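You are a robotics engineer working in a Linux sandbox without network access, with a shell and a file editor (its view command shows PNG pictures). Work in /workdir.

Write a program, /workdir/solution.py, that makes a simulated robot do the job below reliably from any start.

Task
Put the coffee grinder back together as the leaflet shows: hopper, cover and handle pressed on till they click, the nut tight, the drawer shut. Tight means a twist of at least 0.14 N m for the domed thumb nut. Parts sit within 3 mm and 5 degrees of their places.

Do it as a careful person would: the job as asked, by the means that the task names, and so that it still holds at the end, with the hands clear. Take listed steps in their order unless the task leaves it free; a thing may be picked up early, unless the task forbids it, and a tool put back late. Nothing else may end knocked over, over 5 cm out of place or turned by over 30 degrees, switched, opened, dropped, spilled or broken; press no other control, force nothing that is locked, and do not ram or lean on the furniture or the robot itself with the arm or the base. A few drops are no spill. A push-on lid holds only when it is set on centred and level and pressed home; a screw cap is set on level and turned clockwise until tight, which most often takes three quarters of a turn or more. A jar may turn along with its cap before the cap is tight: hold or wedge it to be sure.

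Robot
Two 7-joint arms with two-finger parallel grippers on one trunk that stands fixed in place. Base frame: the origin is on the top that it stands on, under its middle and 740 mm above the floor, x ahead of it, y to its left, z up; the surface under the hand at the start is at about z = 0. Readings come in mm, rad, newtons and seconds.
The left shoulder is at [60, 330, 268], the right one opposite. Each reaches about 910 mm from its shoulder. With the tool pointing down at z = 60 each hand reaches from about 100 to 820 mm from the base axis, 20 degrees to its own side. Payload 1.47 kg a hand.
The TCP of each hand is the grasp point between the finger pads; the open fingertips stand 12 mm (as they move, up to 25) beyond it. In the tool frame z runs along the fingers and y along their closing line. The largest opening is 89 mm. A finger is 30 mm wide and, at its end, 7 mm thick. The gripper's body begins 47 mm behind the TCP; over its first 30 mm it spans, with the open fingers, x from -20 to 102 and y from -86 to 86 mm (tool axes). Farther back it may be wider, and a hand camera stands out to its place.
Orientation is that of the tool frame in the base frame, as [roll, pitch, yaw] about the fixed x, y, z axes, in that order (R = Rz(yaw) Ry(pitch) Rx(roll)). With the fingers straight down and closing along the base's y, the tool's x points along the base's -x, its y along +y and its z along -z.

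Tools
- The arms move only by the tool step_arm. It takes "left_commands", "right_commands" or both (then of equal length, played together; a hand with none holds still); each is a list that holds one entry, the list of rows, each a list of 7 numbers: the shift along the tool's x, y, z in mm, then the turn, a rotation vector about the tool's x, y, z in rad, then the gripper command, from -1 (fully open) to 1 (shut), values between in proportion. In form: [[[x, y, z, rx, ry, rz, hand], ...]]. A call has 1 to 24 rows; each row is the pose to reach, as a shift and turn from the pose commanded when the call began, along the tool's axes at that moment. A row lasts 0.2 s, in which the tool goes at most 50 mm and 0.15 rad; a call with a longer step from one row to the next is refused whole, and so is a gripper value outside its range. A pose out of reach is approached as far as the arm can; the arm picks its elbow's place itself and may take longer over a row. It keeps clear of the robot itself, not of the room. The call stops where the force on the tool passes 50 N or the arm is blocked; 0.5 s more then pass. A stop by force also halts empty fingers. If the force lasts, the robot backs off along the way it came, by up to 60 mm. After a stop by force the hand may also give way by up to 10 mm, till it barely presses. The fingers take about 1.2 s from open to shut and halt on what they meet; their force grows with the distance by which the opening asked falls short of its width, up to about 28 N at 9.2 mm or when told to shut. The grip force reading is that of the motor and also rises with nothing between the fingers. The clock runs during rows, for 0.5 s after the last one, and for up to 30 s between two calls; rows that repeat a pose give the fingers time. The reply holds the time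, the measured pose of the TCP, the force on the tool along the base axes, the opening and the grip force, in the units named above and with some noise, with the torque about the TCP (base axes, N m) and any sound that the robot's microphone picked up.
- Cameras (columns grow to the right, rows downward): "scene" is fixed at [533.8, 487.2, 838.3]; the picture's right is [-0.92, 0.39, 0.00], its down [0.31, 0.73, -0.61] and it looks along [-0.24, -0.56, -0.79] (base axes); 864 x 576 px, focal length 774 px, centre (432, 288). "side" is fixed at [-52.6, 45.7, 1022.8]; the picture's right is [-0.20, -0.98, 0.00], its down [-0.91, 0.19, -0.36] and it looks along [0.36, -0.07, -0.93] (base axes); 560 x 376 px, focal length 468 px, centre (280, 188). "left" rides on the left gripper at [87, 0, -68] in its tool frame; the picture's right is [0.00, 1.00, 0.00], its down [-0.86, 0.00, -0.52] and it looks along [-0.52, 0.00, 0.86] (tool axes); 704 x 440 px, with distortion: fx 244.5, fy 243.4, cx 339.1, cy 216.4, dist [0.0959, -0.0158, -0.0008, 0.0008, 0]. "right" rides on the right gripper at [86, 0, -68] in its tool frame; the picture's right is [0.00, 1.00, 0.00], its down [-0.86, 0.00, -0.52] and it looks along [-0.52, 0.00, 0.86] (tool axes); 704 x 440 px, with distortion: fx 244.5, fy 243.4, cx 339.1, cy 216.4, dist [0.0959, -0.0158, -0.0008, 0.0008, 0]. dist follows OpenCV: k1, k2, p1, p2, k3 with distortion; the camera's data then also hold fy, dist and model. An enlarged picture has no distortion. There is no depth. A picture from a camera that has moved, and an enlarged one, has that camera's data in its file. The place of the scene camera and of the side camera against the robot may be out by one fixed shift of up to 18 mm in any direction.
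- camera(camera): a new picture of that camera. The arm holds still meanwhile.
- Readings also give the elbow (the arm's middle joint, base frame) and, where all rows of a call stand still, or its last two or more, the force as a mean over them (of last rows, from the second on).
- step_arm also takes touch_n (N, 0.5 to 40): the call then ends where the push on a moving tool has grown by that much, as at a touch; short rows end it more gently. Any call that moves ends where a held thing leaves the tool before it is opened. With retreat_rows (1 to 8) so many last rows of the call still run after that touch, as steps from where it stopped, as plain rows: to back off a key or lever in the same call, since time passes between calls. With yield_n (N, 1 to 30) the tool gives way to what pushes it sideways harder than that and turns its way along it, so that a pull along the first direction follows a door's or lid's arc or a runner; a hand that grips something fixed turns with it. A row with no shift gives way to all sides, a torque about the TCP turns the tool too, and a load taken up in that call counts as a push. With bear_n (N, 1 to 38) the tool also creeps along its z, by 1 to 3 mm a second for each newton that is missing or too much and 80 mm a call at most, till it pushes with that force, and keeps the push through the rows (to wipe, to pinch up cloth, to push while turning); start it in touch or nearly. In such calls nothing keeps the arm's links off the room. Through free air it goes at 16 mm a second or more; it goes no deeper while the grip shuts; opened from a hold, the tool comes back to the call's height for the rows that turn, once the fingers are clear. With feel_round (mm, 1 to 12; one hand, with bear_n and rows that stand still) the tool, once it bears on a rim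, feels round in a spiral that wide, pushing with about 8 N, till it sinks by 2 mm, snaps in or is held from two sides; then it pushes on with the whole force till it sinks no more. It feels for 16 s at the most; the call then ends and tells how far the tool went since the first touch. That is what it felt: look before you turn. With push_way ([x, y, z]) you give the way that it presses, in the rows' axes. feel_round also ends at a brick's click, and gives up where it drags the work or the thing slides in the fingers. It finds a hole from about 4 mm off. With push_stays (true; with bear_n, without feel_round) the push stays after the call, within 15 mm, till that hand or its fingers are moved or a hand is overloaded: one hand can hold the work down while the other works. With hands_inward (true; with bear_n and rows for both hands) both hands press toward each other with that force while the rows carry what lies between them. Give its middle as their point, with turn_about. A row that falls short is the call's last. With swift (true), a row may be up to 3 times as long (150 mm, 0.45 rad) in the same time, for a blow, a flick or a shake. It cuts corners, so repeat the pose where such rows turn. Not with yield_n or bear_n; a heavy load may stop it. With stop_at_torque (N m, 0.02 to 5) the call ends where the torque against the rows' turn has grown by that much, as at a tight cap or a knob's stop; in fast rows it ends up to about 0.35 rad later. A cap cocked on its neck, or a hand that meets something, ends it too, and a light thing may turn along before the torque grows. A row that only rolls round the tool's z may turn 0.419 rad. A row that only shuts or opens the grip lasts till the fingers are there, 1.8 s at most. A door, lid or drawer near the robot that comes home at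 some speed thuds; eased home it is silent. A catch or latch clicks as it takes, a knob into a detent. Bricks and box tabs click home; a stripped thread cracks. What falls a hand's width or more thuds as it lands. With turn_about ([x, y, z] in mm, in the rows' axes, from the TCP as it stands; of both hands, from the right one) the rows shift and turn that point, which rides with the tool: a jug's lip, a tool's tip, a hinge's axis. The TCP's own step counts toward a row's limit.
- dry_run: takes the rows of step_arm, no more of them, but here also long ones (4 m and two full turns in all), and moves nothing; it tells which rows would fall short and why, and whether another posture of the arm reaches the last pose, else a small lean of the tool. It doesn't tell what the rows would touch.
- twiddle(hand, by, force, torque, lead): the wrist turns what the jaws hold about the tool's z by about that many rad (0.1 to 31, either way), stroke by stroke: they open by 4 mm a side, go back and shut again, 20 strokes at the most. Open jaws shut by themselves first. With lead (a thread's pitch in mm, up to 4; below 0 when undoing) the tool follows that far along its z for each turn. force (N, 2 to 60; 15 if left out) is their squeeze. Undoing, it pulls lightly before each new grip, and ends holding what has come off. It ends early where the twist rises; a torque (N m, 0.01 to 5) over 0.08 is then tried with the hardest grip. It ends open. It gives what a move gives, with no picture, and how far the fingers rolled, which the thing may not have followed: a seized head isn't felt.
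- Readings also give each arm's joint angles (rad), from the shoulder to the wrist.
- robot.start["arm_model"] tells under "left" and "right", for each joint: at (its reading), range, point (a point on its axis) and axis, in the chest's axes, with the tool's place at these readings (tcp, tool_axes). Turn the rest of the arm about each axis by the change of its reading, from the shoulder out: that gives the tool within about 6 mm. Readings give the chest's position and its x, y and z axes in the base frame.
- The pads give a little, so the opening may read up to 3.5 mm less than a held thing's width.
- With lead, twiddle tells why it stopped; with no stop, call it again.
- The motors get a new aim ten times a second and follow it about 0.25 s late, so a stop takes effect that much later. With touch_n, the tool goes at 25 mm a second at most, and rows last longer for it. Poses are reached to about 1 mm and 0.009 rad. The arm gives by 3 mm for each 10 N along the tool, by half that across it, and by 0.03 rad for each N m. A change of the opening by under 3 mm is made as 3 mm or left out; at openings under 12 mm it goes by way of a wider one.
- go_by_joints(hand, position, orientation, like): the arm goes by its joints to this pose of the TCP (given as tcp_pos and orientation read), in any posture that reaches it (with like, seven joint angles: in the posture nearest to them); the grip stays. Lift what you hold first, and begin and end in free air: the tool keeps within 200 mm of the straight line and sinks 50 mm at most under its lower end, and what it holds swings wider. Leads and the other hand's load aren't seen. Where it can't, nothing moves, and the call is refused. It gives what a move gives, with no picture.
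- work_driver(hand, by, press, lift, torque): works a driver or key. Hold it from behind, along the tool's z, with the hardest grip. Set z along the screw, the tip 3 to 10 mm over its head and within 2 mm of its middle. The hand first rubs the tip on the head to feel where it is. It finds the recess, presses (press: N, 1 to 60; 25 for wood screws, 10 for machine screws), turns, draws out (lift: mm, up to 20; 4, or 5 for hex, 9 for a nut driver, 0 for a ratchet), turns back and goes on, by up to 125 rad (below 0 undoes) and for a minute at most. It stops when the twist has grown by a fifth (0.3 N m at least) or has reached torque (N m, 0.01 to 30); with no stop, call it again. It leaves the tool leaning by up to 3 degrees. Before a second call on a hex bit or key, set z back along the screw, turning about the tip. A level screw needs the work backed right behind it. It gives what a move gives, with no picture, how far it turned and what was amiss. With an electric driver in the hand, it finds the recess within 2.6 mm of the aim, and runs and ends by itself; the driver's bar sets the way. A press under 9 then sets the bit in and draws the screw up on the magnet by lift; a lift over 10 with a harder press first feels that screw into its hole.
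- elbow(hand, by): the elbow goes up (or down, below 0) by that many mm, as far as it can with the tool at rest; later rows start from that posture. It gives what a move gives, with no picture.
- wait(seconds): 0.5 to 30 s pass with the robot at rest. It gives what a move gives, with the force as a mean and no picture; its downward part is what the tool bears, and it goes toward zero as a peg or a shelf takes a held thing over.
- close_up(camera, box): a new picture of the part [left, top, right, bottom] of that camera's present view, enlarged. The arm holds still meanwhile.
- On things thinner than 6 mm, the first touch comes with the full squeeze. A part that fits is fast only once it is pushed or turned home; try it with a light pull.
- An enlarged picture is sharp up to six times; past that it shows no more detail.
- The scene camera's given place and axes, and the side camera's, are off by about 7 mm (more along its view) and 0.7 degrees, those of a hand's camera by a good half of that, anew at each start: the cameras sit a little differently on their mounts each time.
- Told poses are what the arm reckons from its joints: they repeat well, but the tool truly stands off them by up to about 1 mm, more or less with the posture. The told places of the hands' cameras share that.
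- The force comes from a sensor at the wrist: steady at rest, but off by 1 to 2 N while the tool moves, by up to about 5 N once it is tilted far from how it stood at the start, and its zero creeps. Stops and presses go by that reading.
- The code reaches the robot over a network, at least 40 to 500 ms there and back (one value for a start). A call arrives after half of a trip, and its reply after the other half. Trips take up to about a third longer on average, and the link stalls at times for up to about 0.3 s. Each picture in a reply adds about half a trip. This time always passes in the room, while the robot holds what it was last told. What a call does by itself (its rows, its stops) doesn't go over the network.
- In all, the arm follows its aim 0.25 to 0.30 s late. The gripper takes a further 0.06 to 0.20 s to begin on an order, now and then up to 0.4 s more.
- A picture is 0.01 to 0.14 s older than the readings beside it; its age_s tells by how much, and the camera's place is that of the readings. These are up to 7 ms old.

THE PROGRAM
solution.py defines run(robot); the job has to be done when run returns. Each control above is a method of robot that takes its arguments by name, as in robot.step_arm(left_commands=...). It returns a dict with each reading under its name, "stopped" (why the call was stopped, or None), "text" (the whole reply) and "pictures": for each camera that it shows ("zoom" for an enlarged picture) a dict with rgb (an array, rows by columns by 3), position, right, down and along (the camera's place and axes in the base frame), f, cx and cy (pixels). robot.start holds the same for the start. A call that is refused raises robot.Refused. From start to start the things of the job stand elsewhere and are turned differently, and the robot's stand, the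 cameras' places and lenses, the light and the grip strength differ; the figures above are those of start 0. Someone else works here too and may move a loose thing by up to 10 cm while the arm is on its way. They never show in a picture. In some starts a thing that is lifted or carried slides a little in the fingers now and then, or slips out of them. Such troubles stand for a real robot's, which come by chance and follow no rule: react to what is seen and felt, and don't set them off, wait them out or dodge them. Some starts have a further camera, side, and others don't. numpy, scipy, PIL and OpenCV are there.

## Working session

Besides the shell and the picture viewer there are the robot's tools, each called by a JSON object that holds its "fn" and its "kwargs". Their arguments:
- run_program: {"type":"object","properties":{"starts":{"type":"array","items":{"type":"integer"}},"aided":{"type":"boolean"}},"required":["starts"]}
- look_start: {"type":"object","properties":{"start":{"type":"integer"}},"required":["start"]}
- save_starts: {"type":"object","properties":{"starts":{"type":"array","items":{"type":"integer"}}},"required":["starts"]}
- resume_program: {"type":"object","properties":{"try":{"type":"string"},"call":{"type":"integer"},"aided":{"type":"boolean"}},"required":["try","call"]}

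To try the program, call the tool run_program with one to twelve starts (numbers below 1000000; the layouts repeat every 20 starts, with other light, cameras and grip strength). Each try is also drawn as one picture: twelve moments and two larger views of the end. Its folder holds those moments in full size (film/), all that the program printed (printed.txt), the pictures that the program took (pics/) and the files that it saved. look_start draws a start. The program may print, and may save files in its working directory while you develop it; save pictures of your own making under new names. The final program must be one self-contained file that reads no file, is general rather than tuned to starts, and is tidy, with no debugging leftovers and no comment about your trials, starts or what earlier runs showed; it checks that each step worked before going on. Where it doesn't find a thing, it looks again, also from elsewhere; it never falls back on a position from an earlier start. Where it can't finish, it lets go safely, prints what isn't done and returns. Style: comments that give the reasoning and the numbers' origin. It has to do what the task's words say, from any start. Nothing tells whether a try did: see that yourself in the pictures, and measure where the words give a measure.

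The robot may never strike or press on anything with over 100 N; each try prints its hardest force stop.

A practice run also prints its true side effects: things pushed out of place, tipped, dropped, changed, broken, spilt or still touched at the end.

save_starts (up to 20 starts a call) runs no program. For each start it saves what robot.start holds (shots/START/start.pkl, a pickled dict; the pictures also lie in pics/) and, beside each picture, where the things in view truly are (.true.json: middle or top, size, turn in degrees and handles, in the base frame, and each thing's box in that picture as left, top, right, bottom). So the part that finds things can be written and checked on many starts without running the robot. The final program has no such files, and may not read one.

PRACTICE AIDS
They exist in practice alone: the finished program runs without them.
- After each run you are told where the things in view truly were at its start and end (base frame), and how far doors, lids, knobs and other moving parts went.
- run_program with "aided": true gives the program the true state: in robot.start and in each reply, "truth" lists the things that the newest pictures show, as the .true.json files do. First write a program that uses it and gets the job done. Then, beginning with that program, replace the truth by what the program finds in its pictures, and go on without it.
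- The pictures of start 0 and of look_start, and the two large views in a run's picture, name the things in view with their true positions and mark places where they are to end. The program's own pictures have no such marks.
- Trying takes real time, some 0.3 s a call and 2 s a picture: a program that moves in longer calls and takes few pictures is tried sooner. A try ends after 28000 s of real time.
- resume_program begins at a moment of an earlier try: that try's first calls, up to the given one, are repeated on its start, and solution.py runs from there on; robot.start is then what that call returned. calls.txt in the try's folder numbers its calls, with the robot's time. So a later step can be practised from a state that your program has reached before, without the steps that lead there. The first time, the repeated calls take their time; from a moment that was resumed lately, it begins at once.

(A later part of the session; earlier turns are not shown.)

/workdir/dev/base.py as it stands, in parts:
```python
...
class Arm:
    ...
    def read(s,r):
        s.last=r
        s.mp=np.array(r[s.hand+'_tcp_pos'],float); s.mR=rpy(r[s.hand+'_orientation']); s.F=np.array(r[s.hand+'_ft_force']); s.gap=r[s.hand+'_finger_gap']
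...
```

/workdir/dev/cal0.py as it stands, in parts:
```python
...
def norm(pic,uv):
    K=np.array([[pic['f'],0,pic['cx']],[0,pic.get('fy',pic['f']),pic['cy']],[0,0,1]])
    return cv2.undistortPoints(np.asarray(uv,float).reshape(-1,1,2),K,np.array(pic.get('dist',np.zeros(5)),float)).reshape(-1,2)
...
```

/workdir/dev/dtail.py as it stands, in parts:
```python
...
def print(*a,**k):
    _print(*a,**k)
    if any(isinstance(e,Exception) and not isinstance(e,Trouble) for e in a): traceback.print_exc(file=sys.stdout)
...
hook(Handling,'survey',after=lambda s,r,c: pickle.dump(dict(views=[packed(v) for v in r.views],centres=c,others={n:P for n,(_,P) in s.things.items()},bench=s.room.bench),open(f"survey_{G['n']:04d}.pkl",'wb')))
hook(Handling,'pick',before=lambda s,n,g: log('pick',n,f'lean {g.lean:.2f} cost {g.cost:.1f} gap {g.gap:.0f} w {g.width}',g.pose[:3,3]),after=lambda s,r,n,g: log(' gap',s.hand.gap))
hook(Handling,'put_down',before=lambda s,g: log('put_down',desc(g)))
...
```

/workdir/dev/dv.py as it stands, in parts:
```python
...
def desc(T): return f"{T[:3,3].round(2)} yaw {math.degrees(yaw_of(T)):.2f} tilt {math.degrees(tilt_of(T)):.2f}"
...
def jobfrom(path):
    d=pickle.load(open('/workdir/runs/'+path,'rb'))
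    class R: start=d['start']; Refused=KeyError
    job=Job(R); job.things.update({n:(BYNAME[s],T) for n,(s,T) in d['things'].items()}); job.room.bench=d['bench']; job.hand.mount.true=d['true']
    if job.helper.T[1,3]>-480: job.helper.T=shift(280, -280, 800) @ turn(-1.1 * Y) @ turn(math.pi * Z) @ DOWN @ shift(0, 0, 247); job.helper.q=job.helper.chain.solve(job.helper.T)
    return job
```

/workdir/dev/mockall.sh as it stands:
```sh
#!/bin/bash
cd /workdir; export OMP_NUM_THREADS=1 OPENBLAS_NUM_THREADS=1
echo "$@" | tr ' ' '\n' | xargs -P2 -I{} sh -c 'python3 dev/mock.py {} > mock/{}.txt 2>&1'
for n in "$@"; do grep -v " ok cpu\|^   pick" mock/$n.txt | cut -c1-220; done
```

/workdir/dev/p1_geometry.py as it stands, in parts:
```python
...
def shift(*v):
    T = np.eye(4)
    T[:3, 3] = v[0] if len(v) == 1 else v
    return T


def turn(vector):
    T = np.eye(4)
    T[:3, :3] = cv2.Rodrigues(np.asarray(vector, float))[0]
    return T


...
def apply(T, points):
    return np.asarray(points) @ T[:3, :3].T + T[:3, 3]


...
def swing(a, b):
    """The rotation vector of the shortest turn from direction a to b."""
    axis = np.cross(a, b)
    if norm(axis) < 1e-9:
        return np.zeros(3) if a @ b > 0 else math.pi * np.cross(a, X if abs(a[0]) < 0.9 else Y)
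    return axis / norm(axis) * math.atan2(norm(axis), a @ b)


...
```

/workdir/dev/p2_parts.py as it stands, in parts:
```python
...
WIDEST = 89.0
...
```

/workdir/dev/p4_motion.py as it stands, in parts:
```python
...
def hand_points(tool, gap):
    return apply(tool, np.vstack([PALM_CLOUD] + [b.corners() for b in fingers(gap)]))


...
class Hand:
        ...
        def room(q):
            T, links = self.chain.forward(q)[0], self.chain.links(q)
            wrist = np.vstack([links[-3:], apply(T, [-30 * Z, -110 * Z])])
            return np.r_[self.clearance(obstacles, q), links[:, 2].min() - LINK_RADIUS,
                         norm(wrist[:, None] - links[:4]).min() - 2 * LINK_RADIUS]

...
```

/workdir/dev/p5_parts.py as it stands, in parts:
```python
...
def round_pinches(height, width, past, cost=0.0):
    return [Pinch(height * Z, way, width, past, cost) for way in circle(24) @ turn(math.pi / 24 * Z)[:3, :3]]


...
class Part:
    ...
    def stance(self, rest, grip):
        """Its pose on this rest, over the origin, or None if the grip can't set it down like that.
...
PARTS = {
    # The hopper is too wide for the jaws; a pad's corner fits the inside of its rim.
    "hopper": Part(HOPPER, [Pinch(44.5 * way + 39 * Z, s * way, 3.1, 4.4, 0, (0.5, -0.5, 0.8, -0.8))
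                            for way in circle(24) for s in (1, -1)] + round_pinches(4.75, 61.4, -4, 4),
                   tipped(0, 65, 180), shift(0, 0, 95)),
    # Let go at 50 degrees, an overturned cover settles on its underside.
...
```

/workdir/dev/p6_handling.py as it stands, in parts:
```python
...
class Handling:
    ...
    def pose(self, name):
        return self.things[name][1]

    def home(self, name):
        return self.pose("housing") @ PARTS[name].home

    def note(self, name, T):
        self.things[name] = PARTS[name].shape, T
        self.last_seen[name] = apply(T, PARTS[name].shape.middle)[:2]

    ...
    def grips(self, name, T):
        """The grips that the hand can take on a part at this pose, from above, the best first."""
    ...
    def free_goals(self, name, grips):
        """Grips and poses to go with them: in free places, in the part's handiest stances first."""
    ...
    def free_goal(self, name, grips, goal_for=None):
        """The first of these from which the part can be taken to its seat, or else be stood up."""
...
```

```bash
cd /workdir; cat dev/dv.py; cat dev/mock.py | head -80; ls runs/049_start64/ck_* runs/047_start49/ck_* ; diff dev/old/v3/p5_parts.py dev/p5_parts.py; diff dev/old/v3/p6_handling.py dev/p6_handling.py | head -150
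```

```text
"""dev helpers"""
import pickle,sys,time,glob,json,os
for _f in sorted(glob.glob('/workdir/dev/p[1-7]*.py')): exec(open(_f).read())
np.set_printoptions(suppress=True,precision=2,linewidth=200)
BYNAME={n:p.shape for n,p in PARTS.items()}; BYNAME.update(fixtures=FIXTURES,housing=HOUSING,runway=Job.RUNWAY)
def draw(view,items,w=600,gamma=0.75,rad=7):
    im=np.ascontiguousarray(view.rgb[:,:,::-1]); im=(255*(im/255.)**gamma).astype(np.uint8)
    k=w/im.shape[1]; im=cv2.resize(im,None,fx=k,fy=k,interpolation=cv2.INTER_AREA if k<1 else cv2.INTER_CUBIC)
    for n,(shape,T) in enumerate(items):
        P,_=shape.edges(apply(inv(T),view.camera[:3,3])); P=apply(T,P); P=P[view.shows(P,items[:n]+items[n+1:])]
        for u in (view.project(P)+0.5)*k-0.5: cv2.circle(im,(int(u[0]*8),int(u[1]*8)),rad,[(0,255,0),(255,0,255),(255,255,0)][n%3],-1,cv2.LINE_AA,3)
    return im
def tile(ims,cols,out='/workdir/v/a.png'):
    h=max(i.shape[0] for i in ims); w=max(i.shape[1] for i in ims)
    ims=[cv2.copyMakeBorder(i,0,h-i.shape[0],0,w-i.shape[1],0) for i in ims]
    while len(ims)%cols: ims.append(np.zeros_like(ims[0]))
    cv2.imwrite(out,np.vstack([np.hstack(ims[i:i+cols]) for i in range(0,len(ims),cols)]))
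def desc(T): return f"{T[:3,3].round(2)} yaw {math.degrees(yaw_of(T)):.2f} tilt {math.degrees(tilt_of(T)):.2f}"
def unpack(d,m):
    v=View.__new__(View); v.rgb=d['rgb'] if 'rgb' in d else cv2.imdecode(d['jpg'],1); v.mount=m; v.focal=d['focal']; v.centre=d['centre']; v.size=np.array(v.rgb.shape[1::-1]); v.tool=d['tool']; v.slopes={}; v.scale=d.get('scale',1.5)
    v.fingers=[Box(*zip(b.lo-2,b.hi+2)) for b in fingers(min(d['gap'],89))+PALM[:1]]; return v
def show(path):
    f=glob.glob('/workdir/runs/'+path+'*.pkl')[0]
    d=pickle.load(open(f,'rb')); m=Mount(d['views'][0]['told']); m.true=d['views'][0]['true']
    d['views']=[unpack(v,m) for v in d['views']]
    o=d['others']; d['others']=[(BYNAME[n],T) for n,T in (o.items() if isinstance(o,dict) else o)]
    return d
def jobfrom(path):
    d=pickle.load(open('/workdir/runs/'+path,'rb'))
    class R: start=d['start']; Refused=KeyError
    job=Job(R); job.things.update({n:(BYNAME[s],T) for n,(s,T) in d['things'].items()}); job.room.bench=d['bench']; job.hand.mount.true=d['true']
    if job.helper.T[1,3]>-480: job.helper.T=shift(280, -280, 800) @ turn(-1.1 * Y) @ turn(math.pi * Z) @ DOWN @ shift(0, 0, 247); job.helper.q=job.helper.chain.solve(job.helper.T)
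    return job
"""planning test with a perfect robot: mock.py layout..."""
exec(open('/workdir/dev/dv.py').read())
import traceback
TRUE={'grounds drawer':'drawer','burr ring':'ring','burr spindle':'spindle','knurled collar':'collar','fibre washer':'washer','grinder crank':'crank','bean hopper':'hopper','hopper cover':'cover','domed thumb nut':'nut','crank handle':'handle','grinder housing':'housing'}
CK={0:'034_start0',2:'038_start2',1:'040_start21',7:'040_start27',10:'040_start30',11:'040_start31',16:'040_start36'}
def truth(n):
    out={}
    for f in glob.glob(f'/workdir/shots/{n}/pics/*.true.json'):
        for t in json.load(open(f))['things']:
            if t['name'] in TRUE: out[TRUE[t['name']]]=t
    H=shift(*out['housing']['centre'][:2],10); P={'housing':H}
    for k,t in out.items():
        if k=='housing': continue
        sh=PARTS[k].shape; c=np.array(t['centre']); yaw=math.radians(t['yaw']+(90 if k=='drawer' else 0)); tl=math.radians(t.get('tilt',0))
        q=c[:2]-H[:2,3]; b=np.r_[q-Room.BOARD.hi[:2],Room.BOARD.lo[:2]-q]; way=(X,Y,-X,-Y)[b.argmax()]
        if k=='crank': tl=0
        P[k]=shift(c)@turn(tl*np.cross(Z,way))@turn(yaw*Z)@shift(-sh.middle)
        if tl==0:
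            for g in (0,10,16,18):
                if abs(P[k][2,3]-g)<1.1: P[k][2,3]=g
    if n in CK:
        d=pickle.load(open('/workdir/runs/'+CK[n]+'/ck_0.pkl','rb'))
        for k in ('crank','ring','hopper','drawer','cover'):
            if k in d['things'] and (k not in out or out[k].get('tilt',0)>3): P[k]=d['things'][k][1]
    return P
class Robot:
    class Refused(Exception): pass
    def __init__(s,start):
        s.start=start; s.n=0; s.width=0; s.heard=None; s.len=0
        s.ch={h:Chain(start,h) for h in('left','right')}; s.q={h:np.array(start[h+'_joint angles']) for h in s.ch}
        s.T={h:shift(start[h+'_tcp_pos']) for h in s.ch}; s.gap={h:88.7 for h in s.ch}
        for h in s.ch: s.T[h][:3,:3]=Rotation.from_euler('xyz',start[h+'_orientation']).as_matrix()
    def reply(s,stopped=None):
        r=dict(stopped=stopped,heard=s.heard); s.heard=None; s.n+=1
        for h in s.ch: r.update({h+'_tcp_pos':s.T[h][:3,3].copy(),h+'_orientation':Rotation.from_matrix(s.T[h][:3,:3]).as_euler('xyz'),h+'_joint angles':s.q[h].copy(),h+'_finger_gap':s.gap[h],h+'_ft_force':[0,0,0]})
        return r
    def step_arm(s,left_commands=None,right_commands=None,touch_n=None,yield_n=None):
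        h='left' if left_commands else 'right'; rows=(left_commands or right_commands)[0]; T0=s.T[h]; bad=0
        for r in rows:
            s.T[h]=T0@shift(r[:3])@turn(r[3:6]); q=s.ch[h].solve(s.T[h],s.q[h])
            if q is None: bad+=1
            else: s.q[h]=q
        if bad: print('   rows beyond my IK limits',h,bad,len(rows),sys._getframe(3).f_code.co_name,sys._getframe(4).f_code.co_name,s.q[h])
        s.gap[h]=max((1-rows[-1][6])/2*WIDEST,s.width)
        if yield_n and s.gap[h]<40: s.heard='snap'
        return s.reply('touch' if touch_n==1.5 else None)
    def go_by_joints(s,hand,position,orientation,like):
        s.len+=np.abs(np.array(like)-s.q[hand]).max()
        s.q[hand]=np.array(like); s.T[hand]=shift(position); s.T[hand][:3,:3]=Rotation.from_euler('xyz',orientation).as_matrix(); return s.reply()
    def wait(s,seconds): return s.reply()
    def twiddle(s,**k): return s.reply('torque asked for')
class M(Job):
    def locate(s,name):
        T=s.truth[name]; sh=PARTS[name].shape; s.note(name,T)
        v=s.hand.look_round(apply(T,sh.middle),sh.radius+22,165+sh.radius,3,0.5,s.room.others(name))
        if len(v)<3: print('   only',len(v),'views of',name)
    def pick(s,name,grip):
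        print(f'   pick {name} {s.hand.side} lean {grip.lean:.2f} cost {grip.cost:.1f} gap {grip.gap:.0f} w {grip.width}'); s.robot.width=grip.width; super().pick(name,grip)
    def check_load(s): pass
    def calibrate(s): print('   calibrate',s.hand.side,len(s.hand.look_round(apply(s.pose('housing'),HOUSING.middle),90,240,6,steep=0.5)))
    def seen_in_hand(s,h): return Match(h,.4)
    def put_down(s,goal): s.goal=goal; print('   put down',desc(goal)); super().put_down(goal)
    def feed(s,start,end,*a,**k):
        s.hand.line(start@inv(s.hand.load[1])); s.hand.line(end@inv(s.hand.load[1])); s.goal=end
    def release(s,seated=False):
        s.truth[s.held[0]]=s.home('crank') if seated and s.held[0]=='crank' else s.goal; s.robot.width=0; super().release(seated)
    def see_spindle(s): super().see_spindle(); s.note('spindle',s.home('spindle'))
    def shut_drawer(s): s.truth['drawer']=s.home('drawer'); super().shut_drawer()
    def press(s,name,gap,tools,step,clicks):
        s.robot.heard=None; s.pressing=True; super().press(name,gap,tools,step,clicks); s.pressing=False
    def tighten(s): super().tighten(); s.truth['nut']=s.home('nut')
    def enter_drawer(s):
        try: super().enter_drawer()
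        except Trouble as e: raise
fit=lambda shape,T,views,*a,**k: Match(T,0.4,100)
Hand.look=lambda s,p,h: 1
_line=Hand.line
def line(s,T,step=30.0,rest=1,touch=None):
    if rest==2: s.robot.heard='snap'
    if touch==1.5: T=shift(6*Z)@T
runs/047_start49/ck_0.pkl
runs/047_start49/ck_1.pkl
runs/047_start49/ck_10.pkl
runs/047_start49/ck_11.pkl
runs/047_start49/ck_2.pkl
runs/047_start49/ck_3.pkl
runs/047_start49/ck_4.pkl
runs/047_start49/ck_5.pkl
runs/047_start49/ck_6.pkl
runs/047_start49/ck_7.pkl
runs/047_start49/ck_8.pkl
runs/047_start49/ck_9.pkl
runs/049_start64/ck_0.pkl
runs/049_start64/ck_1.pkl
runs/049_start64/ck_2.pkl
runs/049_start64/ck_3.pkl
runs/049_start64/ck_4.pkl
runs/049_start64/ck_5.pkl
runs/049_start64/ck_6.pkl
runs/049_start64/ck_7.pkl
runs/049_start64/ck_8.pkl
runs/049_start64/ck_9.pkl
35c35
<             if z > 0.3:
---
>             if z > -0.1:
72c72,73
<         """Its pose on this rest, over the origin, or None if the grip can't set it down like that."""
---
>         """Its pose on this rest, over the origin, or None if the grip can't set it down like that.
>         Where a fingertip reaches the ground first, the part may be let go up to 5 mm above it."""
80c81,82
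<         return T if hand_points(T @ grip.pose, grip.width)[:, 2].min() > 0.3 else None
---
>         short = max(0.5 - hand_points(T @ grip.pose, grip.width)[:, 2].min(), 0)
>         return shift(short * Z) @ T if short < 5 else None
91a94
>     # Let go at 50 degrees, an overturned cover settles on its underside.
93c96
<                   tipped(0, 140, 180), shift(0, 0, 131)),
---
>                   tipped(0, 50, 140, 180), shift(0, 0, 131)),
101c104
<     "ring": Part(RING, round_pinches(27, 52.2, 2.5) + round_pinches(27, 52.2, 15, 3),
---
>     "ring": Part(RING, round_pinches(27, 52.2, 2.5) + round_pinches(27, 52.2, 15, 3) + round_pinches(9, 41, 50, 5),
22a23
>         self.taken_from = None
24c25
<         self.built_in = set()
---
>         self.seated = set()  # the parts that stand in a seat or holder
29a31,33
>     def home(self, name):
>         return self.pose("housing") @ PARTS[name].home
> 
40a45,50
>     def survey_housing(self):
>         """What drops on its way to its seat may come to lie on the housing's top."""
>         top = apply(self.pose("housing"), 95 * Z)
>         views = [view.without(self.room.fixed()) for view in self.hand.look_round(top, 100, 280, 5, steep=0.6)]
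>         return Survey(views, top[:2] - 60, top[:2] + 60, top[2])
> 
48c58
<         part = PARTS[name]
---
>         part, others = PARTS[name], self.room.others(name)
51c61
<         match = fit(part.shape, T, views, freedom_of(2.5 * np.eye(3), turns), reach, self.room.others(name), finest)
---
>         match = fit(part.shape, T, views, freedom_of(2.5 * np.eye(3), turns), reach, others, finest)
55a66,71
>         # The washer and the nut have the same girth, but the washer is black: it shows under a fifth
>         # of a picture's usual brightness, the brass nut over half.
>         if name in ("washer", "nut") and match.support > 0:
>             shades = np.concatenate([view.brightness(points[view.shows(points, others)]) for view in views])
>             if (np.mean(shades < 0.33) > 0.5) != (name == "washer"):
>                 return Match(match.pose)
75c91
<                 if np.mean(depths < -3) < 0.15 and not any(inner):
---
>                 if np.mean(depths < -3) < 0.15 and (survey.top or not any(inner)):
79,81c95,97
<     def take_stock(self, names):
<         """Finds these parts roughly, so that the arm can keep clear of them."""
<         survey = self.survey(self.cells())
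---
>     def take_stock(self):
>         """Finds the loose parts roughly, so that the arm can keep clear of them."""
>         survey, names = self.survey(self.cells()), [name for name in PARTS if name not in self.seated | {"spindle"}]
92c108
<     def look_closely(self, name, T):
---
>     def look_closely(self, name, T, least=SURE):
99,100c115,116
<         # A part that was built in is partly hidden, and is hardly to be mistaken there.
<         if name in self.built_in:
---
>         # A part in a seat is partly hidden, and is hardly to be mistaken there.
>         if name in self.seated:
105c121
<             self.built_in.discard(name)
---
>             self.seated.discard(name)
111c127
<         if best.support < SURE:
---
>         if best.support < least:
130,131c146,150
<         """Looks where the part should be, then round there, then all over the bench."""
<         if name in self.things and self.look_closely(name, self.pose(name)):
---
>         """Looks where the part should be, then round there, then all over the bench. It may be in its
>         place and only show faintly. So the arm keeps clear of that place meanwhile, and where the bench
>         shows nothing better, a weaker match will do there."""
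>         expected = self.things.get(name)
>         if expected and self.look_closely(name, expected[1]):
133,138c152,167
<         near = [[self.last_seen[name]]] if name in self.last_seen else []
<         for centres in near + [self.cells(), self.cells(wide=True)]:
<             for match in self.matches(self.survey(centres), name, True)[:2]:
<                 if match.support > 0.6 * SURE and self.look_closely(name, match.pose):
<                     return
<         raise Trouble(f"the {name} can't be found")
---
>         self.room.unseen = [expected] if expected else []
>         try:
>             if not (name in self.last_seen and self.search(name, self.survey([self.last_seen[name]]))
>                     or self.search(name, self.survey(self.cells()))
>                     or self.search(name, self.survey_housing())
>                     or expected and self.look_closely(name, expected[1], 0.7 * SURE)
>                     or self.search(name, self.survey(self.cells(wide=True)))):
>                 raise Trouble(f"the {name} can't be found")
>         finally:
>             self.room.unseen = []
>             if expected:
>                 self.things.setdefault(name, expected)
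> 
>     def search(self, name, survey):
>         return any(match.support > 0.6 * SURE and self.look_closely(name, match.pose)
>                    for match in self.matches(survey, name, True)[:2])
200,201c229,230
<         self.built_in.discard(name)
<         self.held, hand.load = (name, grip), (shape, inv(grip.pose))
---
>         self.seated.discard(name)
>         self.held, self.taken_from, hand.load = (name, grip), T, (shape, inv(grip.pose))
236c265,266
<         """Straight up, till the hand and its load are clear of what they were close to."""
---
>         """Straight up, till the hand and its load are clear of what they were close to, but not
>         into anything that overhangs the hand."""
238c268,269
<         for height in (20, HOVER, 60, 80, 110, 140):
---
>         least = min(obstacles.to_hand(shift(HOVER * Z) @ hand.T, hand.gap) - 1.5, 4)
>         for height in (20, *np.arange(HOVER, 142, 12)):
241c272
<             if q is None:
---
>             if q is None or height > HOVER and obstacles.to_hand(T, hand.gap) < least:
306,309c337,338
<             if tilt_of(goal) < 0.5:
<                 if not goal_for or any(not other.makeshift and goal_for(other) is not None for other in then):
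<                     return grip, goal
<             elif any(part.stance(part.rests[0], other) is not None for other in then):
---
>             if (not goal_for or any(not other.makeshift and goal_for(other) is not None for other in then)
>                     or tilt_of(goal) > 0.5 and any(part.stance(part.rests[0], other) is not None for other in then)):
341c370
<     def release(self, built_in=False):
---
>     def release(self, seated=False):
343,344c372,373
<         if built_in:
<             self.built_in.add(name)
---
>         if seated:
>             self.seated.add(name)
401,402c430,434
<             self.last_seen[self.held[0]] = hand.T[:2, 3]
<             self.held = None
---
>             # What slipped out may have dropped back to where it stood, or on into its seat.
>             (name, grip), self.held = self.held, None
>             lost_at = (hand.T @ inv(grip.pose))[:2, 3]
>             self.note(name, min(self.taken_from, self.home(name), key=lambda T: norm(T[:2, 3] - lost_at)))
>             self.last_seen[name] = lost_at
```

```bash
cd /workdir; export OMP_NUM_THREADS=1 OPENBLAS_NUM_THREADS=1; sed "s#exec(open('/workdir/dev/dv.py').read())#exec(open('/workdir/dev/dv.py').read().replace('/workdir/dev/p[1-7]','/workdir/dev/old/v3/p[1-7]'))#" dev/t35.py > dev/t35o.py; (timeout 500 python3 dev/t35o.py 047_start49 crank > /tmp/o.txt 2>&1 &) ; timeout 500 python3 dev/t35.py 047_start49 crank > /tmp/n.txt 2>&1; sleep 5; cat /tmp/o.txt; echo; cat /tmp/n.txt
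```

```text
crank t90 [0.1 1.  0. ] yaw 0.3 ok l1.4c7 ->t90 l1.0c11 ->t0 l0.0c5 13s
crank t90 [0.1 1.  0. ] yaw 3.4 ok l1.0c10 ->t0 l0.2c6 6s
crank t90 [0.1 1.  0. ] yaw 5.0 ok l1.6c8 ->t90 l1.0c11 ->t0 l0.0c5 13s
crank t90 [ 0.1 -1.   0. ] yaw 0.3 ok l1.0c10 ->t0 l0.0c1 5s
crank t90 [ 0.1 -1.   0. ] yaw 3.4 ok l1.6c9 ->t90 l0.8c11 ->t0 l0.0c1 11s
crank t90 [ 0.1 -1.   0. ] yaw 5.0 ok l1.6c8 ->t90 l0.8c11 ->t0 l0.0c1 9s
crank t173 [-0.1  0.   1. ] yaw 0.3 FAIL there is no good grip on the crank l3.0c7 ->t173 l3.0c7 ->t173 l3.0c7 ->t173 l3.0c7 ->t173 42s
crank t173 [-0.1  0.   1. ] yaw 3.4 FAIL there is no good grip on the crank l3.0c7 ->t173 l3.0c7 ->t173 l3.0c7 ->t173 l3.0c7 ->t173 49s
crank t173 [-0.1  0.   1. ] yaw 5.0 FAIL there is no good grip on the crank l3.0c7 ->t173 l3.0c7 ->t173 l3.0c7 ->t173 l3.0c7 ->t173 49s

crank t90 [0.1 1.  0. ] yaw 0.3 FAIL there is no good grip on the crank l1.4c7 ->t90 l1.6c8 ->t90 l1.6c8 ->t90 l1.4c8 ->t90 14s
crank t90 [0.1 1.  0. ] yaw 3.4 ok l1.0c10 ->t0 l0.2c6 6s
crank t90 [0.1 1.  0. ] yaw 5.0 FAIL there is no good grip on the crank l1.6c8 ->t90 l1.6c8 ->t90 l1.6c8 ->t90 l1.4c8 ->t90 15s
crank t90 [ 0.1 -1.   0. ] yaw 0.3 ok l1.0c10 ->t0 l0.0c1 6s
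crank t90 [ 0.1 -1.   0. ] yaw 3.4 ok l1.6c9 ->t90 l0.8c11 ->t0 l0.0c1 12s
crank t90 [ 0.1 -1.   0. ] yaw 5.0 ok l1.6c8 ->t90 l0.8c11 ->t0 l0.0c1 10s
crank t173 [-0.1  0.   1. ] yaw 0.3 FAIL there is no good grip on the crank l3.0c7 ->t173 l3.0c7 ->t173 l3.0c7 ->t173 l3.0c7 ->t173 44s
crank t173 [-0.1  0.   1. ] yaw 3.4 FAIL there is no good grip on the crank l3.0c7 ->t173 l3.0c7 ->t173 l3.0c7 ->t173 l3.0c7 ->t173 49s
crank t173 [-0.1  0.   1. ] yaw 5.0 FAIL there is no good grip on the crank l3.0c7 ->t173 l3.0c7 ->t173 l3.0c7 ->t173 l3.0c7 ->t173 49s
```

```bash
cd /workdir; export OMP_NUM_THREADS=1 OPENBLAS_NUM_THREADS=1; cat > dev/t36.py <<'EOF'
exec(open('/workdir/dev/dv.py').read().replace('/workdir/dev/p[1-7]',sys.argv[1]+'/p[1-7]') if (sys:=__import__('sys')) else '')
ORDER=['drawer','ring','spindle','hopper','cover','collar','washer','crank','nut','handle']
name='crank'; part=PARTS[name]
job=jobfrom('047_start49/ck_0.pkl')
for k in ORDER[:ORDER.index(name)]: job.note(k,job.home(k))
for k in ORDER[ORDER.index(name)+1:]:
    if k in job.things and k!='spindle' and norm(job.pose(k)[:2,3]-job.room.bench[:2,3]-(-135,-70))<130: del job.things[k]
down=part.rests[1]
T=turn(0.3*Z)@turn(swing(down,-Z))@shift(-part.shape.middle); T=job.room.bench@shift(-135,-70,-apply(T,part.shape.cloud)[:,2].min())@T
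job.note(name,T)
for it in range(2):
    gs=job.grips(name,job.pose(name))
    for g in gs[:14]: print(f' grip lean {g.lean:.2f} cost {g.cost:.1f} w {g.width}',g.pose[:3,3],g.pose[:3,1],'stand',part.stance(part.rests[0],g) is not None)
    for i,(g,goal) in enumerate(itertools.islice(job.free_goals(name,gs),3)): print('  goal',f'{g.lean:.2f}',desc(goal))
    g,goal=job.free_goal(name,gs,lambda g: 1 if g.lean<0.65 else None); print('chosen',g.lean,desc(goal)); job.note(name,goal)
EOF
python3 dev/t36.py /workdir/dev/old/v3; echo; python3 dev/t36.py /workdir/dev
```

```text
 grip lean 1.40 cost 7.5 w 20.2 [  0.   -20.61  27.23] [-1.  0.  0.] stand False
 grip lean 1.60 cost 7.6 w 20.2 [  0.   -23.32  22.82] [-1.  0.  0.] stand False
 grip lean 1.80 cost 9.0 w 20.2 [  0.   -25.82  18.83] [-1.  0.  0.] stand False
 grip lean 1.57 cost 9.0 w 14.2 [  0.47 -15.97   7.1 ] [0. 0. 1.] stand False
 grip lean 1.57 cost 9.2 w 7 [ 27.51 -17.34   3.5 ] [0. 0. 1.] stand False
 grip lean 1.57 cost 9.3 w 7 [ 29.98 -17.77   3.5 ] [0. 0. 1.] stand False
 grip lean 1.60 cost 9.6 w 20.2 [  0.   -30.12  22.32] [-1.  0.  0.] stand False
 grip lean 1.57 cost 9.6 w 14.2 [ -2.27 -16.08   7.1 ] [0. 0. 1.] stand False
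 grip lean 1.57 cost 9.7 w 14.2 [ -2.27 -16.08   7.1 ] [ 0.  0. -1.] stand False
 grip lean 1.40 cost 9.7 w 20.2 [  0.   -27.57  27.27] [-1.  0.  0.] stand False
 grip lean 1.57 cost 9.8 w 14.2 [  0.08 -17.93   7.1 ] [0. 0. 1.] stand False
 grip lean 1.60 cost 9.8 w 20.2 [  0.   -16.78  22.82] [-1.  0.  0.] stand False
 grip lean 1.80 cost 10.4 w 20.2 [  0.   -31.9   17.47] [-1.  0.  0.] stand False
 grip lean 1.57 cost 11.1 w 14.2 [  0.47 -15.97   7.1 ] [ 0.  0. -1.] stand False
  goal 1.40 [222.46   8.68  21.04] yaw 26.57 tilt 90.00
  goal 1.40 [212.53  26.22  21.04] yaw -3.43 tilt 90.00
  goal 1.40 [259.98  -1.71  21.04] yaw 86.57 tilt 90.00
chosen 1.4000000000000001 [212.7   46.37  21.04] yaw -33.43 tilt 90.00
 grip lean 1.60 cost 7.8 w 20.2 [  0.   -23.32  22.82] [-1.  0.  0.] stand False
 grip lean 1.60 cost 7.9 w 20.2 [  0.   -23.32  22.82] [1. 0. 0.] stand False
 grip lean 1.40 cost 8.1 w 20.2 [  0.   -20.61  27.23] [1. 0. 0.] stand False
 grip lean 1.40 cost 8.1 w 20.2 [  0.   -20.61  27.23] [-1.  0.  0.] stand False
 grip lean 1.57 cost 8.9 w 14.2 [  0.47 -15.97   7.1 ] [ 0.  0. -1.] stand False
 grip lean 1.57 cost 9.0 w 14.2 [ -2.27 -16.08   7.1 ] [ 0.  0. -1.] stand False
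 grip lean 1.57 cost 9.2 w 14.2 [  0.47 -15.97   7.1 ] [0. 0. 1.] stand False
 grip lean 1.57 cost 9.3 w 7 [ 27.51 -17.34   3.5 ] [0. 0. 1.] stand False
 grip lean 1.57 cost 9.3 w 14.2 [ -2.27 -16.08   7.1 ] [0. 0. 1.] stand False
 grip lean 1.80 cost 9.3 w 20.2 [  0.   -25.82  18.83] [-1.  0.  0.] stand False
 grip lean 1.57 cost 9.4 w 7 [ 29.98 -17.77   3.5 ] [ 0.  0. -1.] stand False
 grip lean 1.57 cost 9.4 w 7 [ 29.98 -17.77   3.5 ] [0. 0. 1.] stand False
 grip lean 1.57 cost 9.5 w 14.2 [  0.08 -17.93   7.1 ] [ 0.  0. -1.] stand False
 grip lean 1.80 cost 9.5 w 20.2 [  0.   -25.82  18.83] [1. 0. 0.] stand False
  goal 1.00 [268.77   3.85  10.  ] yaw 120.00 tilt 0.00
  goal 0.80 [282.35  17.43  10.  ] yaw 150.00 tilt 0.00
  goal 0.80 [287.32  35.98  10.  ] yaw -180.00 tilt 0.00
chosen 0.9999999999999999 [268.77   3.85  10.  ] yaw 120.00 tilt 0.00

 grip lean 1.40 cost 7.5 w 20.2 [  0.   -20.61  27.23] [-1.  0.  0.] stand False
 grip lean 1.60 cost 7.6 w 20.2 [  0.   -23.32  22.82] [-1.  0.  0.] stand False
 grip lean 1.80 cost 9.0 w 20.2 [  0.   -25.82  18.83] [-1.  0.  0.] stand False
 grip lean 1.57 cost 9.0 w 14.2 [  0.47 -15.97   7.1 ] [0. 0. 1.] stand False
 grip lean 1.57 cost 9.2 w 7 [ 27.51 -17.34   3.5 ] [0. 0. 1.] stand False
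 grip lean 1.57 cost 9.3 w 7 [ 29.98 -17.77   3.5 ] [0. 0. 1.] stand False
 grip lean 1.60 cost 9.6 w 20.2 [  0.   -30.12  22.32] [-1.  0.  0.] stand False
 grip lean 1.57 cost 9.6 w 14.2 [ -2.27 -16.08   7.1 ] [0. 0. 1.] stand False
 grip lean 1.57 cost 9.7 w 14.2 [ -2.27 -16.08   7.1 ] [ 0.  0. -1.] stand False
 grip lean 1.40 cost 9.7 w 20.2 [  0.   -27.57  27.27] [-1.  0.  0.] stand False
 grip lean 1.57 cost 9.8 w 14.2 [  0.08 -17.93   7.1 ] [0. 0. 1.] stand False
 grip lean 1.60 cost 9.8 w 20.2 [  0.   -16.78  22.82] [-1.  0.  0.] stand False
 grip lean 1.80 cost 10.4 w 20.2 [  0.   -31.9   17.47] [-1.  0.  0.] stand False
 grip lean 1.57 cost 11.1 w 14.2 [  0.47 -15.97   7.1 ] [ 0.  0. -1.] stand False
  goal 1.40 [222.46   8.68  21.04] yaw 26.57 tilt 90.00
  goal 1.40 [212.53  26.22  21.04] yaw -3.43 tilt 90.00
  goal 1.40 [259.98  -1.71  21.04] yaw 86.57 tilt 90.00
chosen 1.4000000000000001 [222.46   8.68  21.04] yaw 26.57 tilt 90.00
 grip lean 1.60 cost 7.7 w 20.2 [  0.   -23.32  22.82] [-1.  0.  0.] stand False
 grip lean 1.40 cost 7.8 w 20.2 [  0.   -20.61  27.23] [-1.  0.  0.] stand False
 grip lean 1.80 cost 9.0 w 20.2 [  0.   -25.82  18.83] [-1.  0.  0.] stand False
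 grip lean 1.57 cost 9.1 w 14.2 [  0.47 -15.97   7.1 ] [ 0.  0. -1.] stand False
 grip lean 1.57 cost 9.2 w 7 [ 27.51 -17.34   3.5 ] [ 0.  0. -1.] stand False
 grip lean 1.57 cost 9.2 w 14.2 [  0.47 -15.97   7.1 ] [0. 0. 1.] stand False
 grip lean 1.57 cost 9.2 w 7 [ 27.51 -17.34   3.5 ] [0. 0. 1.] stand False
 grip lean 1.57 cost 9.3 w 7 [ 29.98 -17.77   3.5 ] [0. 0. 1.] stand False
 grip lean 1.57 cost 9.3 w 14.2 [ -2.27 -16.08   7.1 ] [ 0.  0. -1.] stand False
 grip lean 1.57 cost 9.4 w 7 [ 29.98 -17.77   3.5 ] [ 0.  0. -1.] stand False
 grip lean 1.57 cost 9.6 w 14.2 [ -2.27 -16.08   7.1 ] [0. 0. 1.] stand False
 grip lean 1.60 cost 9.7 w 20.2 [  0.   -30.12  22.32] [-1.  0.  0.] stand False
 grip lean 1.57 cost 9.9 w 14.2 [  0.08 -17.93   7.1 ] [ 0.  0. -1.] stand False
 grip lean 1.57 cost 9.9 w 7 [ 31.51 -19.68   3.5 ] [ 0.  0. -1.] stand False
  goal 1.60 [222.46   8.68  21.04] yaw 26.57 tilt 90.00
  goal 1.60 [212.53  26.22  21.04] yaw -3.43 tilt 90.00
  goal 1.60 [259.98  -1.71  21.04] yaw 86.57 tilt 90.00
chosen 1.6 [222.46   8.68  21.04] yaw 26.57 tilt 90.00
```

```bash
cd /workdir; export OMP_NUM_THREADS=1 OPENBLAS_NUM_THREADS=1; cat >> dev/t36.py <<'EOF'
for g in gs:
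    s=part.stance(part.rests[0],g)
    if s is not None: print('STAND',f'{g.lean:.2f} {g.cost:.1f} {g.width}',g.pose[:3,3],g.pose[:3,1],g.pose[:3,2],s[2,3],hand_points(s@g.pose,g.width+12)[:,2].min())
then=job.grips(name,goal)
for g in then:
    s=part.stance(part.rests[0],g)
    if s is not None: print('THEN',f'{g.lean:.2f} {g.cost:.1f} {g.width}',g.pose[:3,3],g.pose[:3,1],g.pose[:3,2],s[2,3],hand_points(s@g.pose,g.width+12)[:,2].min())
EOF
python3 dev/t36.py /workdir/dev | grep "STAND\|THEN"
```

```text
STAND 0.80 15.0 5.8 [ 76.3  -23.07  26.47] [1. 0. 0.] [ 0.    0.72 -0.7 ] 2.001492368519191 0.2942326727353404
THEN 0.80 15.0 5.8 [ 76.3  -23.07  26.47] [1. 0. 0.] [ 0.    0.72 -0.7 ] 2.001492368519191 0.2942326727353404
```

```bash
cd /workdir; export OMP_NUM_THREADS=1 OPENBLAS_NUM_THREADS=1; python3 - <<'EOF'
import re
p='dev/p5_parts.py'; s=open(p).read()
s=s.replace('''        Where a fingertip reaches the ground first, the part may be let go up to 5 mm above it."""''','''        Where a fingertip reaches the ground first, a round part may be let go up to 5 mm above it."""''')
s=s.replace('''        short = max(0.5 - hand_points(T @ grip.pose, grip.width)[:, 2].min(), 0)
        return shift(short * Z) @ T if short < 5 else None''','''        lowest = min(hand_points(T @ grip.pose, min(gap, WIDEST))[:, 2].min() for gap in (grip.width, grip.width + 12))
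        short = max(0.5 - lowest, 0)
        return shift(short * Z) @ T if short < (5 if self.round else 0.2) else None''')
s=s.replace('''round_pinches(27, 52.2, 15, 3) + round_pinches(9, 41, 50, 5),
                 tipped''','''round_pinches(27, 52.2, 15, 3),
                 tipped''')
open(p,'w').write(s)
EOF
(timeout 500 python3 dev/t35.py 047_start49 nut handle collar > /tmp/o.txt 2>&1 &) ; timeout 560 python3 dev/t35.py 047_start49 crank ring > /tmp/n.txt 2>&1; cat /tmp/o.txt; echo; cat /tmp/n.txt
```

```text
nut t90 [ 1.  0. -0.] yaw 0.3 ok l1.6c5 1s
nut t90 [ 1.  0. -0.] yaw 3.4 ok l1.6c5 1s
nut t90 [ 1.  0. -0.] yaw 5.0 ok l1.4c5 1s
nut t115 [0.9 0.  0.4] yaw 0.3 ok l2.0c5 ->t115 l1.6c7 3s
nut t115 [0.9 0.  0.4] yaw 3.4 ok l1.8c5 ->t90 l1.6c4 3s
nut t115 [0.9 0.  0.4] yaw 5.0 ok l1.6c6 1s
nut t174 [0.1 0.  1. ] yaw 0.3 ok l2.6c7 ->t115 l1.6c6 9s
nut t174 [0.1 0.  1. ] yaw 3.4 ok l2.6c7 ->t115 l1.6c6 10s
nut t174 [0.1 0.  1. ] yaw 5.0 ok l2.6c7 ->t115 l1.6c6 10s
nut t161 [0.3 0.  0.9] yaw 0.3 ok l2.6c6 ->t115 l1.6c6 6s
nut t161 [0.3 0.  0.9] yaw 3.4 ok l2.6c7 ->t115 l1.6c6 6s
nut t161 [0.3 0.  0.9] yaw 5.0 ok l2.2c6 ->t115 l1.8c5 ->t90 l1.6c4 7s
handle t76 [ 1.   0.  -0.2] yaw 0.3 ok l1.4c4 1s
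handle t76 [ 1.   0.  -0.2] yaw 3.4 ok l1.2c4 1s
handle t76 [ 1.   0.  -0.2] yaw 5.0 ok l1.0c4 1s
handle t116 [0.9 0.  0.4] yaw 0.3 ok l2.0c5 ->t76 l1.2c4 4s
handle t116 [0.9 0.  0.4] yaw 3.4 ok l2.0c5 ->t76 l1.2c4 4s
handle t116 [0.9 0.  0.4] yaw 5.0 ok l1.6c5 1s
handle t168 [0.2 0.  1. ] yaw 0.3 ok l3.0c7 ->t116 l1.4c6 9s
handle t168 [0.2 0.  1. ] yaw 3.4 ok l2.6c7 ->t116 l1.6c6 10s
handle t168 [0.2 0.  1. ] yaw 5.0 ok l2.4c7 ->t116 l1.6c6 8s
collar t90 [ 1.  0. -0.] yaw 0.3 ok l1.6c5 1s
collar t90 [ 1.  0. -0.] yaw 3.4 ok l1.6c5 1s
collar t90 [ 1.  0. -0.] yaw 5.0 ok l1.2c5 1s

crank t90 [0.1 1.  0. ] yaw 0.3 ok l1.4c7 ->t90 l1.0c11 ->t0 l0.0c5 14s
crank t90 [0.1 1.  0. ] yaw 3.4 ok l1.0c10 ->t0 l0.2c6 6s
crank t90 [0.1 1.  0. ] yaw 5.0 ok l1.6c8 ->t90 l1.0c11 ->t0 l0.0c5 14s
crank t90 [ 0.1 -1.   0. ] yaw 0.3 ok l1.0c10 ->t0 l0.0c1 6s
crank t90 [ 0.1 -1.   0. ] yaw 3.4 ok l1.6c9 ->t90 l0.8c11 ->t0 l0.0c1 12s
crank t90 [ 0.1 -1.   0. ] yaw 5.0 ok l1.6c8 ->t90 l0.8c11 ->t0 l0.0c1 10s
crank t173 [-0.1  0.   1. ] yaw 0.3 FAIL there is no good grip on the crank l3.0c7 ->t173 l3.0c7 ->t173 l3.0c7 ->t173 l3.0c7 ->t173 41s
crank t173 [-0.1  0.   1. ] yaw 3.4 FAIL there is no good grip on the crank l3.0c7 ->t173 l3.0c7 ->t173 l3.0c7 ->t173 l3.0c7 ->t173 47s
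crank t173 [-0.1  0.   1. ] yaw 5.0 FAIL there is no good grip on the crank l3.0c7 ->t173 l3.0c7 ->t173 l3.0c7 ->t173 l3.0c7 ->t173 48s
ring t74 [ 1.   0.  -0.3] yaw 0.3 ok l1.2c5 ->t74 l0.6c11 10s
ring t74 [ 1.   0.  -0.3] yaw 3.4 ok l1.0c6 ->t0 l0.0c1 19s
ring t74 [ 1.   0.  -0.3] yaw 5.0 ok l0.8c5 ->t0 l0.0c1 19s
```

```bash
cd /workdir; pkill -f t35.py; timeout 570 dev/mockall.sh 4 6 2 7 9 11
```

```text
=== layout 4 [ 420. -155.] missing set() right [336.5, -317.6, 371.0]
   rows beyond my IK limits right 7 7 line <module> [ 0.88 -0.81 -0.48  2.19 -0.35  1.69 -2.66]
   random route right 3 0s park
   calibrate right 6
   put down [300.   22.1  10. ] yaw -90.00 tilt 0.00
   random route left 5 3s go_over
=== layout 6 [ 370. -105.] missing set() right [365.4, -389.5, 352.9]
   rows beyond my IK limits right 8 8 line <module> [-0.91 -0.67  0.48  2.18  0.29  1.57  2.62]
   random route right 2 0s park
   put down [250.   72.1  10. ] yaw -90.00 tilt 0.00
   random route left 4 1s go_over
   random route left 3 1s lower_in
   random route left 4 2s pinch_handle
   random route left 4 1s look_round
   random route left 4 0s finish
=== layout 2 [420. -55.] missing set() right [211.9, -581.1, 308.1]
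   put down [180.  85.   0.] yaw -150.00 tilt 0.00
   put down [349.76  87.31  21.04] yaw 86.57 tilt 90.00
   put down [340.   87.9  10. ] yaw 90.00 tilt 0.00
   random route left 3 0s look_round
   random route left 4 1s go_over
   random route left 3 1s lower_in
   rows beyond my IK limits right 1 1 hold_crank fit_nut [ 0.73 -1.49 -0.72  2.25 -0.89  2.13 -3.06]
   rows beyond my IK limits right 2 2 hold_crank fit_nut [ 0.73 -1.49 -0.72  2.25 -0.89  2.13 -3.06]
   random route right 9 10s hold_crank
=== layout 7 [420. -55.] missing set() right [314.8, -339.2, 334.0]
   rows beyond my IK limits right 7 7 line <module> [-1.15 -1.06  0.59  2.33  0.52  1.76  2.42]
   random route right 3 1s park
   put down [420. 105.  10.] yaw -120.00 tilt 0.00
   calibrate right 6
   random route right 4 1s go_over
   put down [299.98  64.97  10.  ] yaw -120.00 tilt 0.00
   random route right 5 1s put_down
=== layout 9 [ 370. -105.] missing set() right [186.8, -711.0, 267.5]
   put down [250.  55.  10.] yaw -120.00 tilt 0.00
   put down [372.6   85.14  10.  ] yaw -60.00 tilt 0.00
   rows beyond my IK limits right 1 1 hold_crank fit_nut [ 0.94 -0.8  -1.51  1.68  2.33 -1.53 -0.51]
   rows beyond my IK limits right 2 2 hold_crank fit_nut [ 0.94 -0.8  -1.51  1.68  2.33 -1.53 -0.51]
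   random route right 11 6s hold_crank
   random route left 4 2s pinch_handle
   random route left 4 1s look_round
   random route left 4 0s finish
=== layout 11 [420. -55.] missing set() right [317.9, -229.2, 375.6]
   rows beyond my IK limits right 6 6 line <module> [ 0.61 -0.67 -0.15  2.19 -0.09  1.62 -2.65]
   random route right 2 0s park
   put down [300.    49.62  29.12] yaw 90.00 tilt 74.00
```

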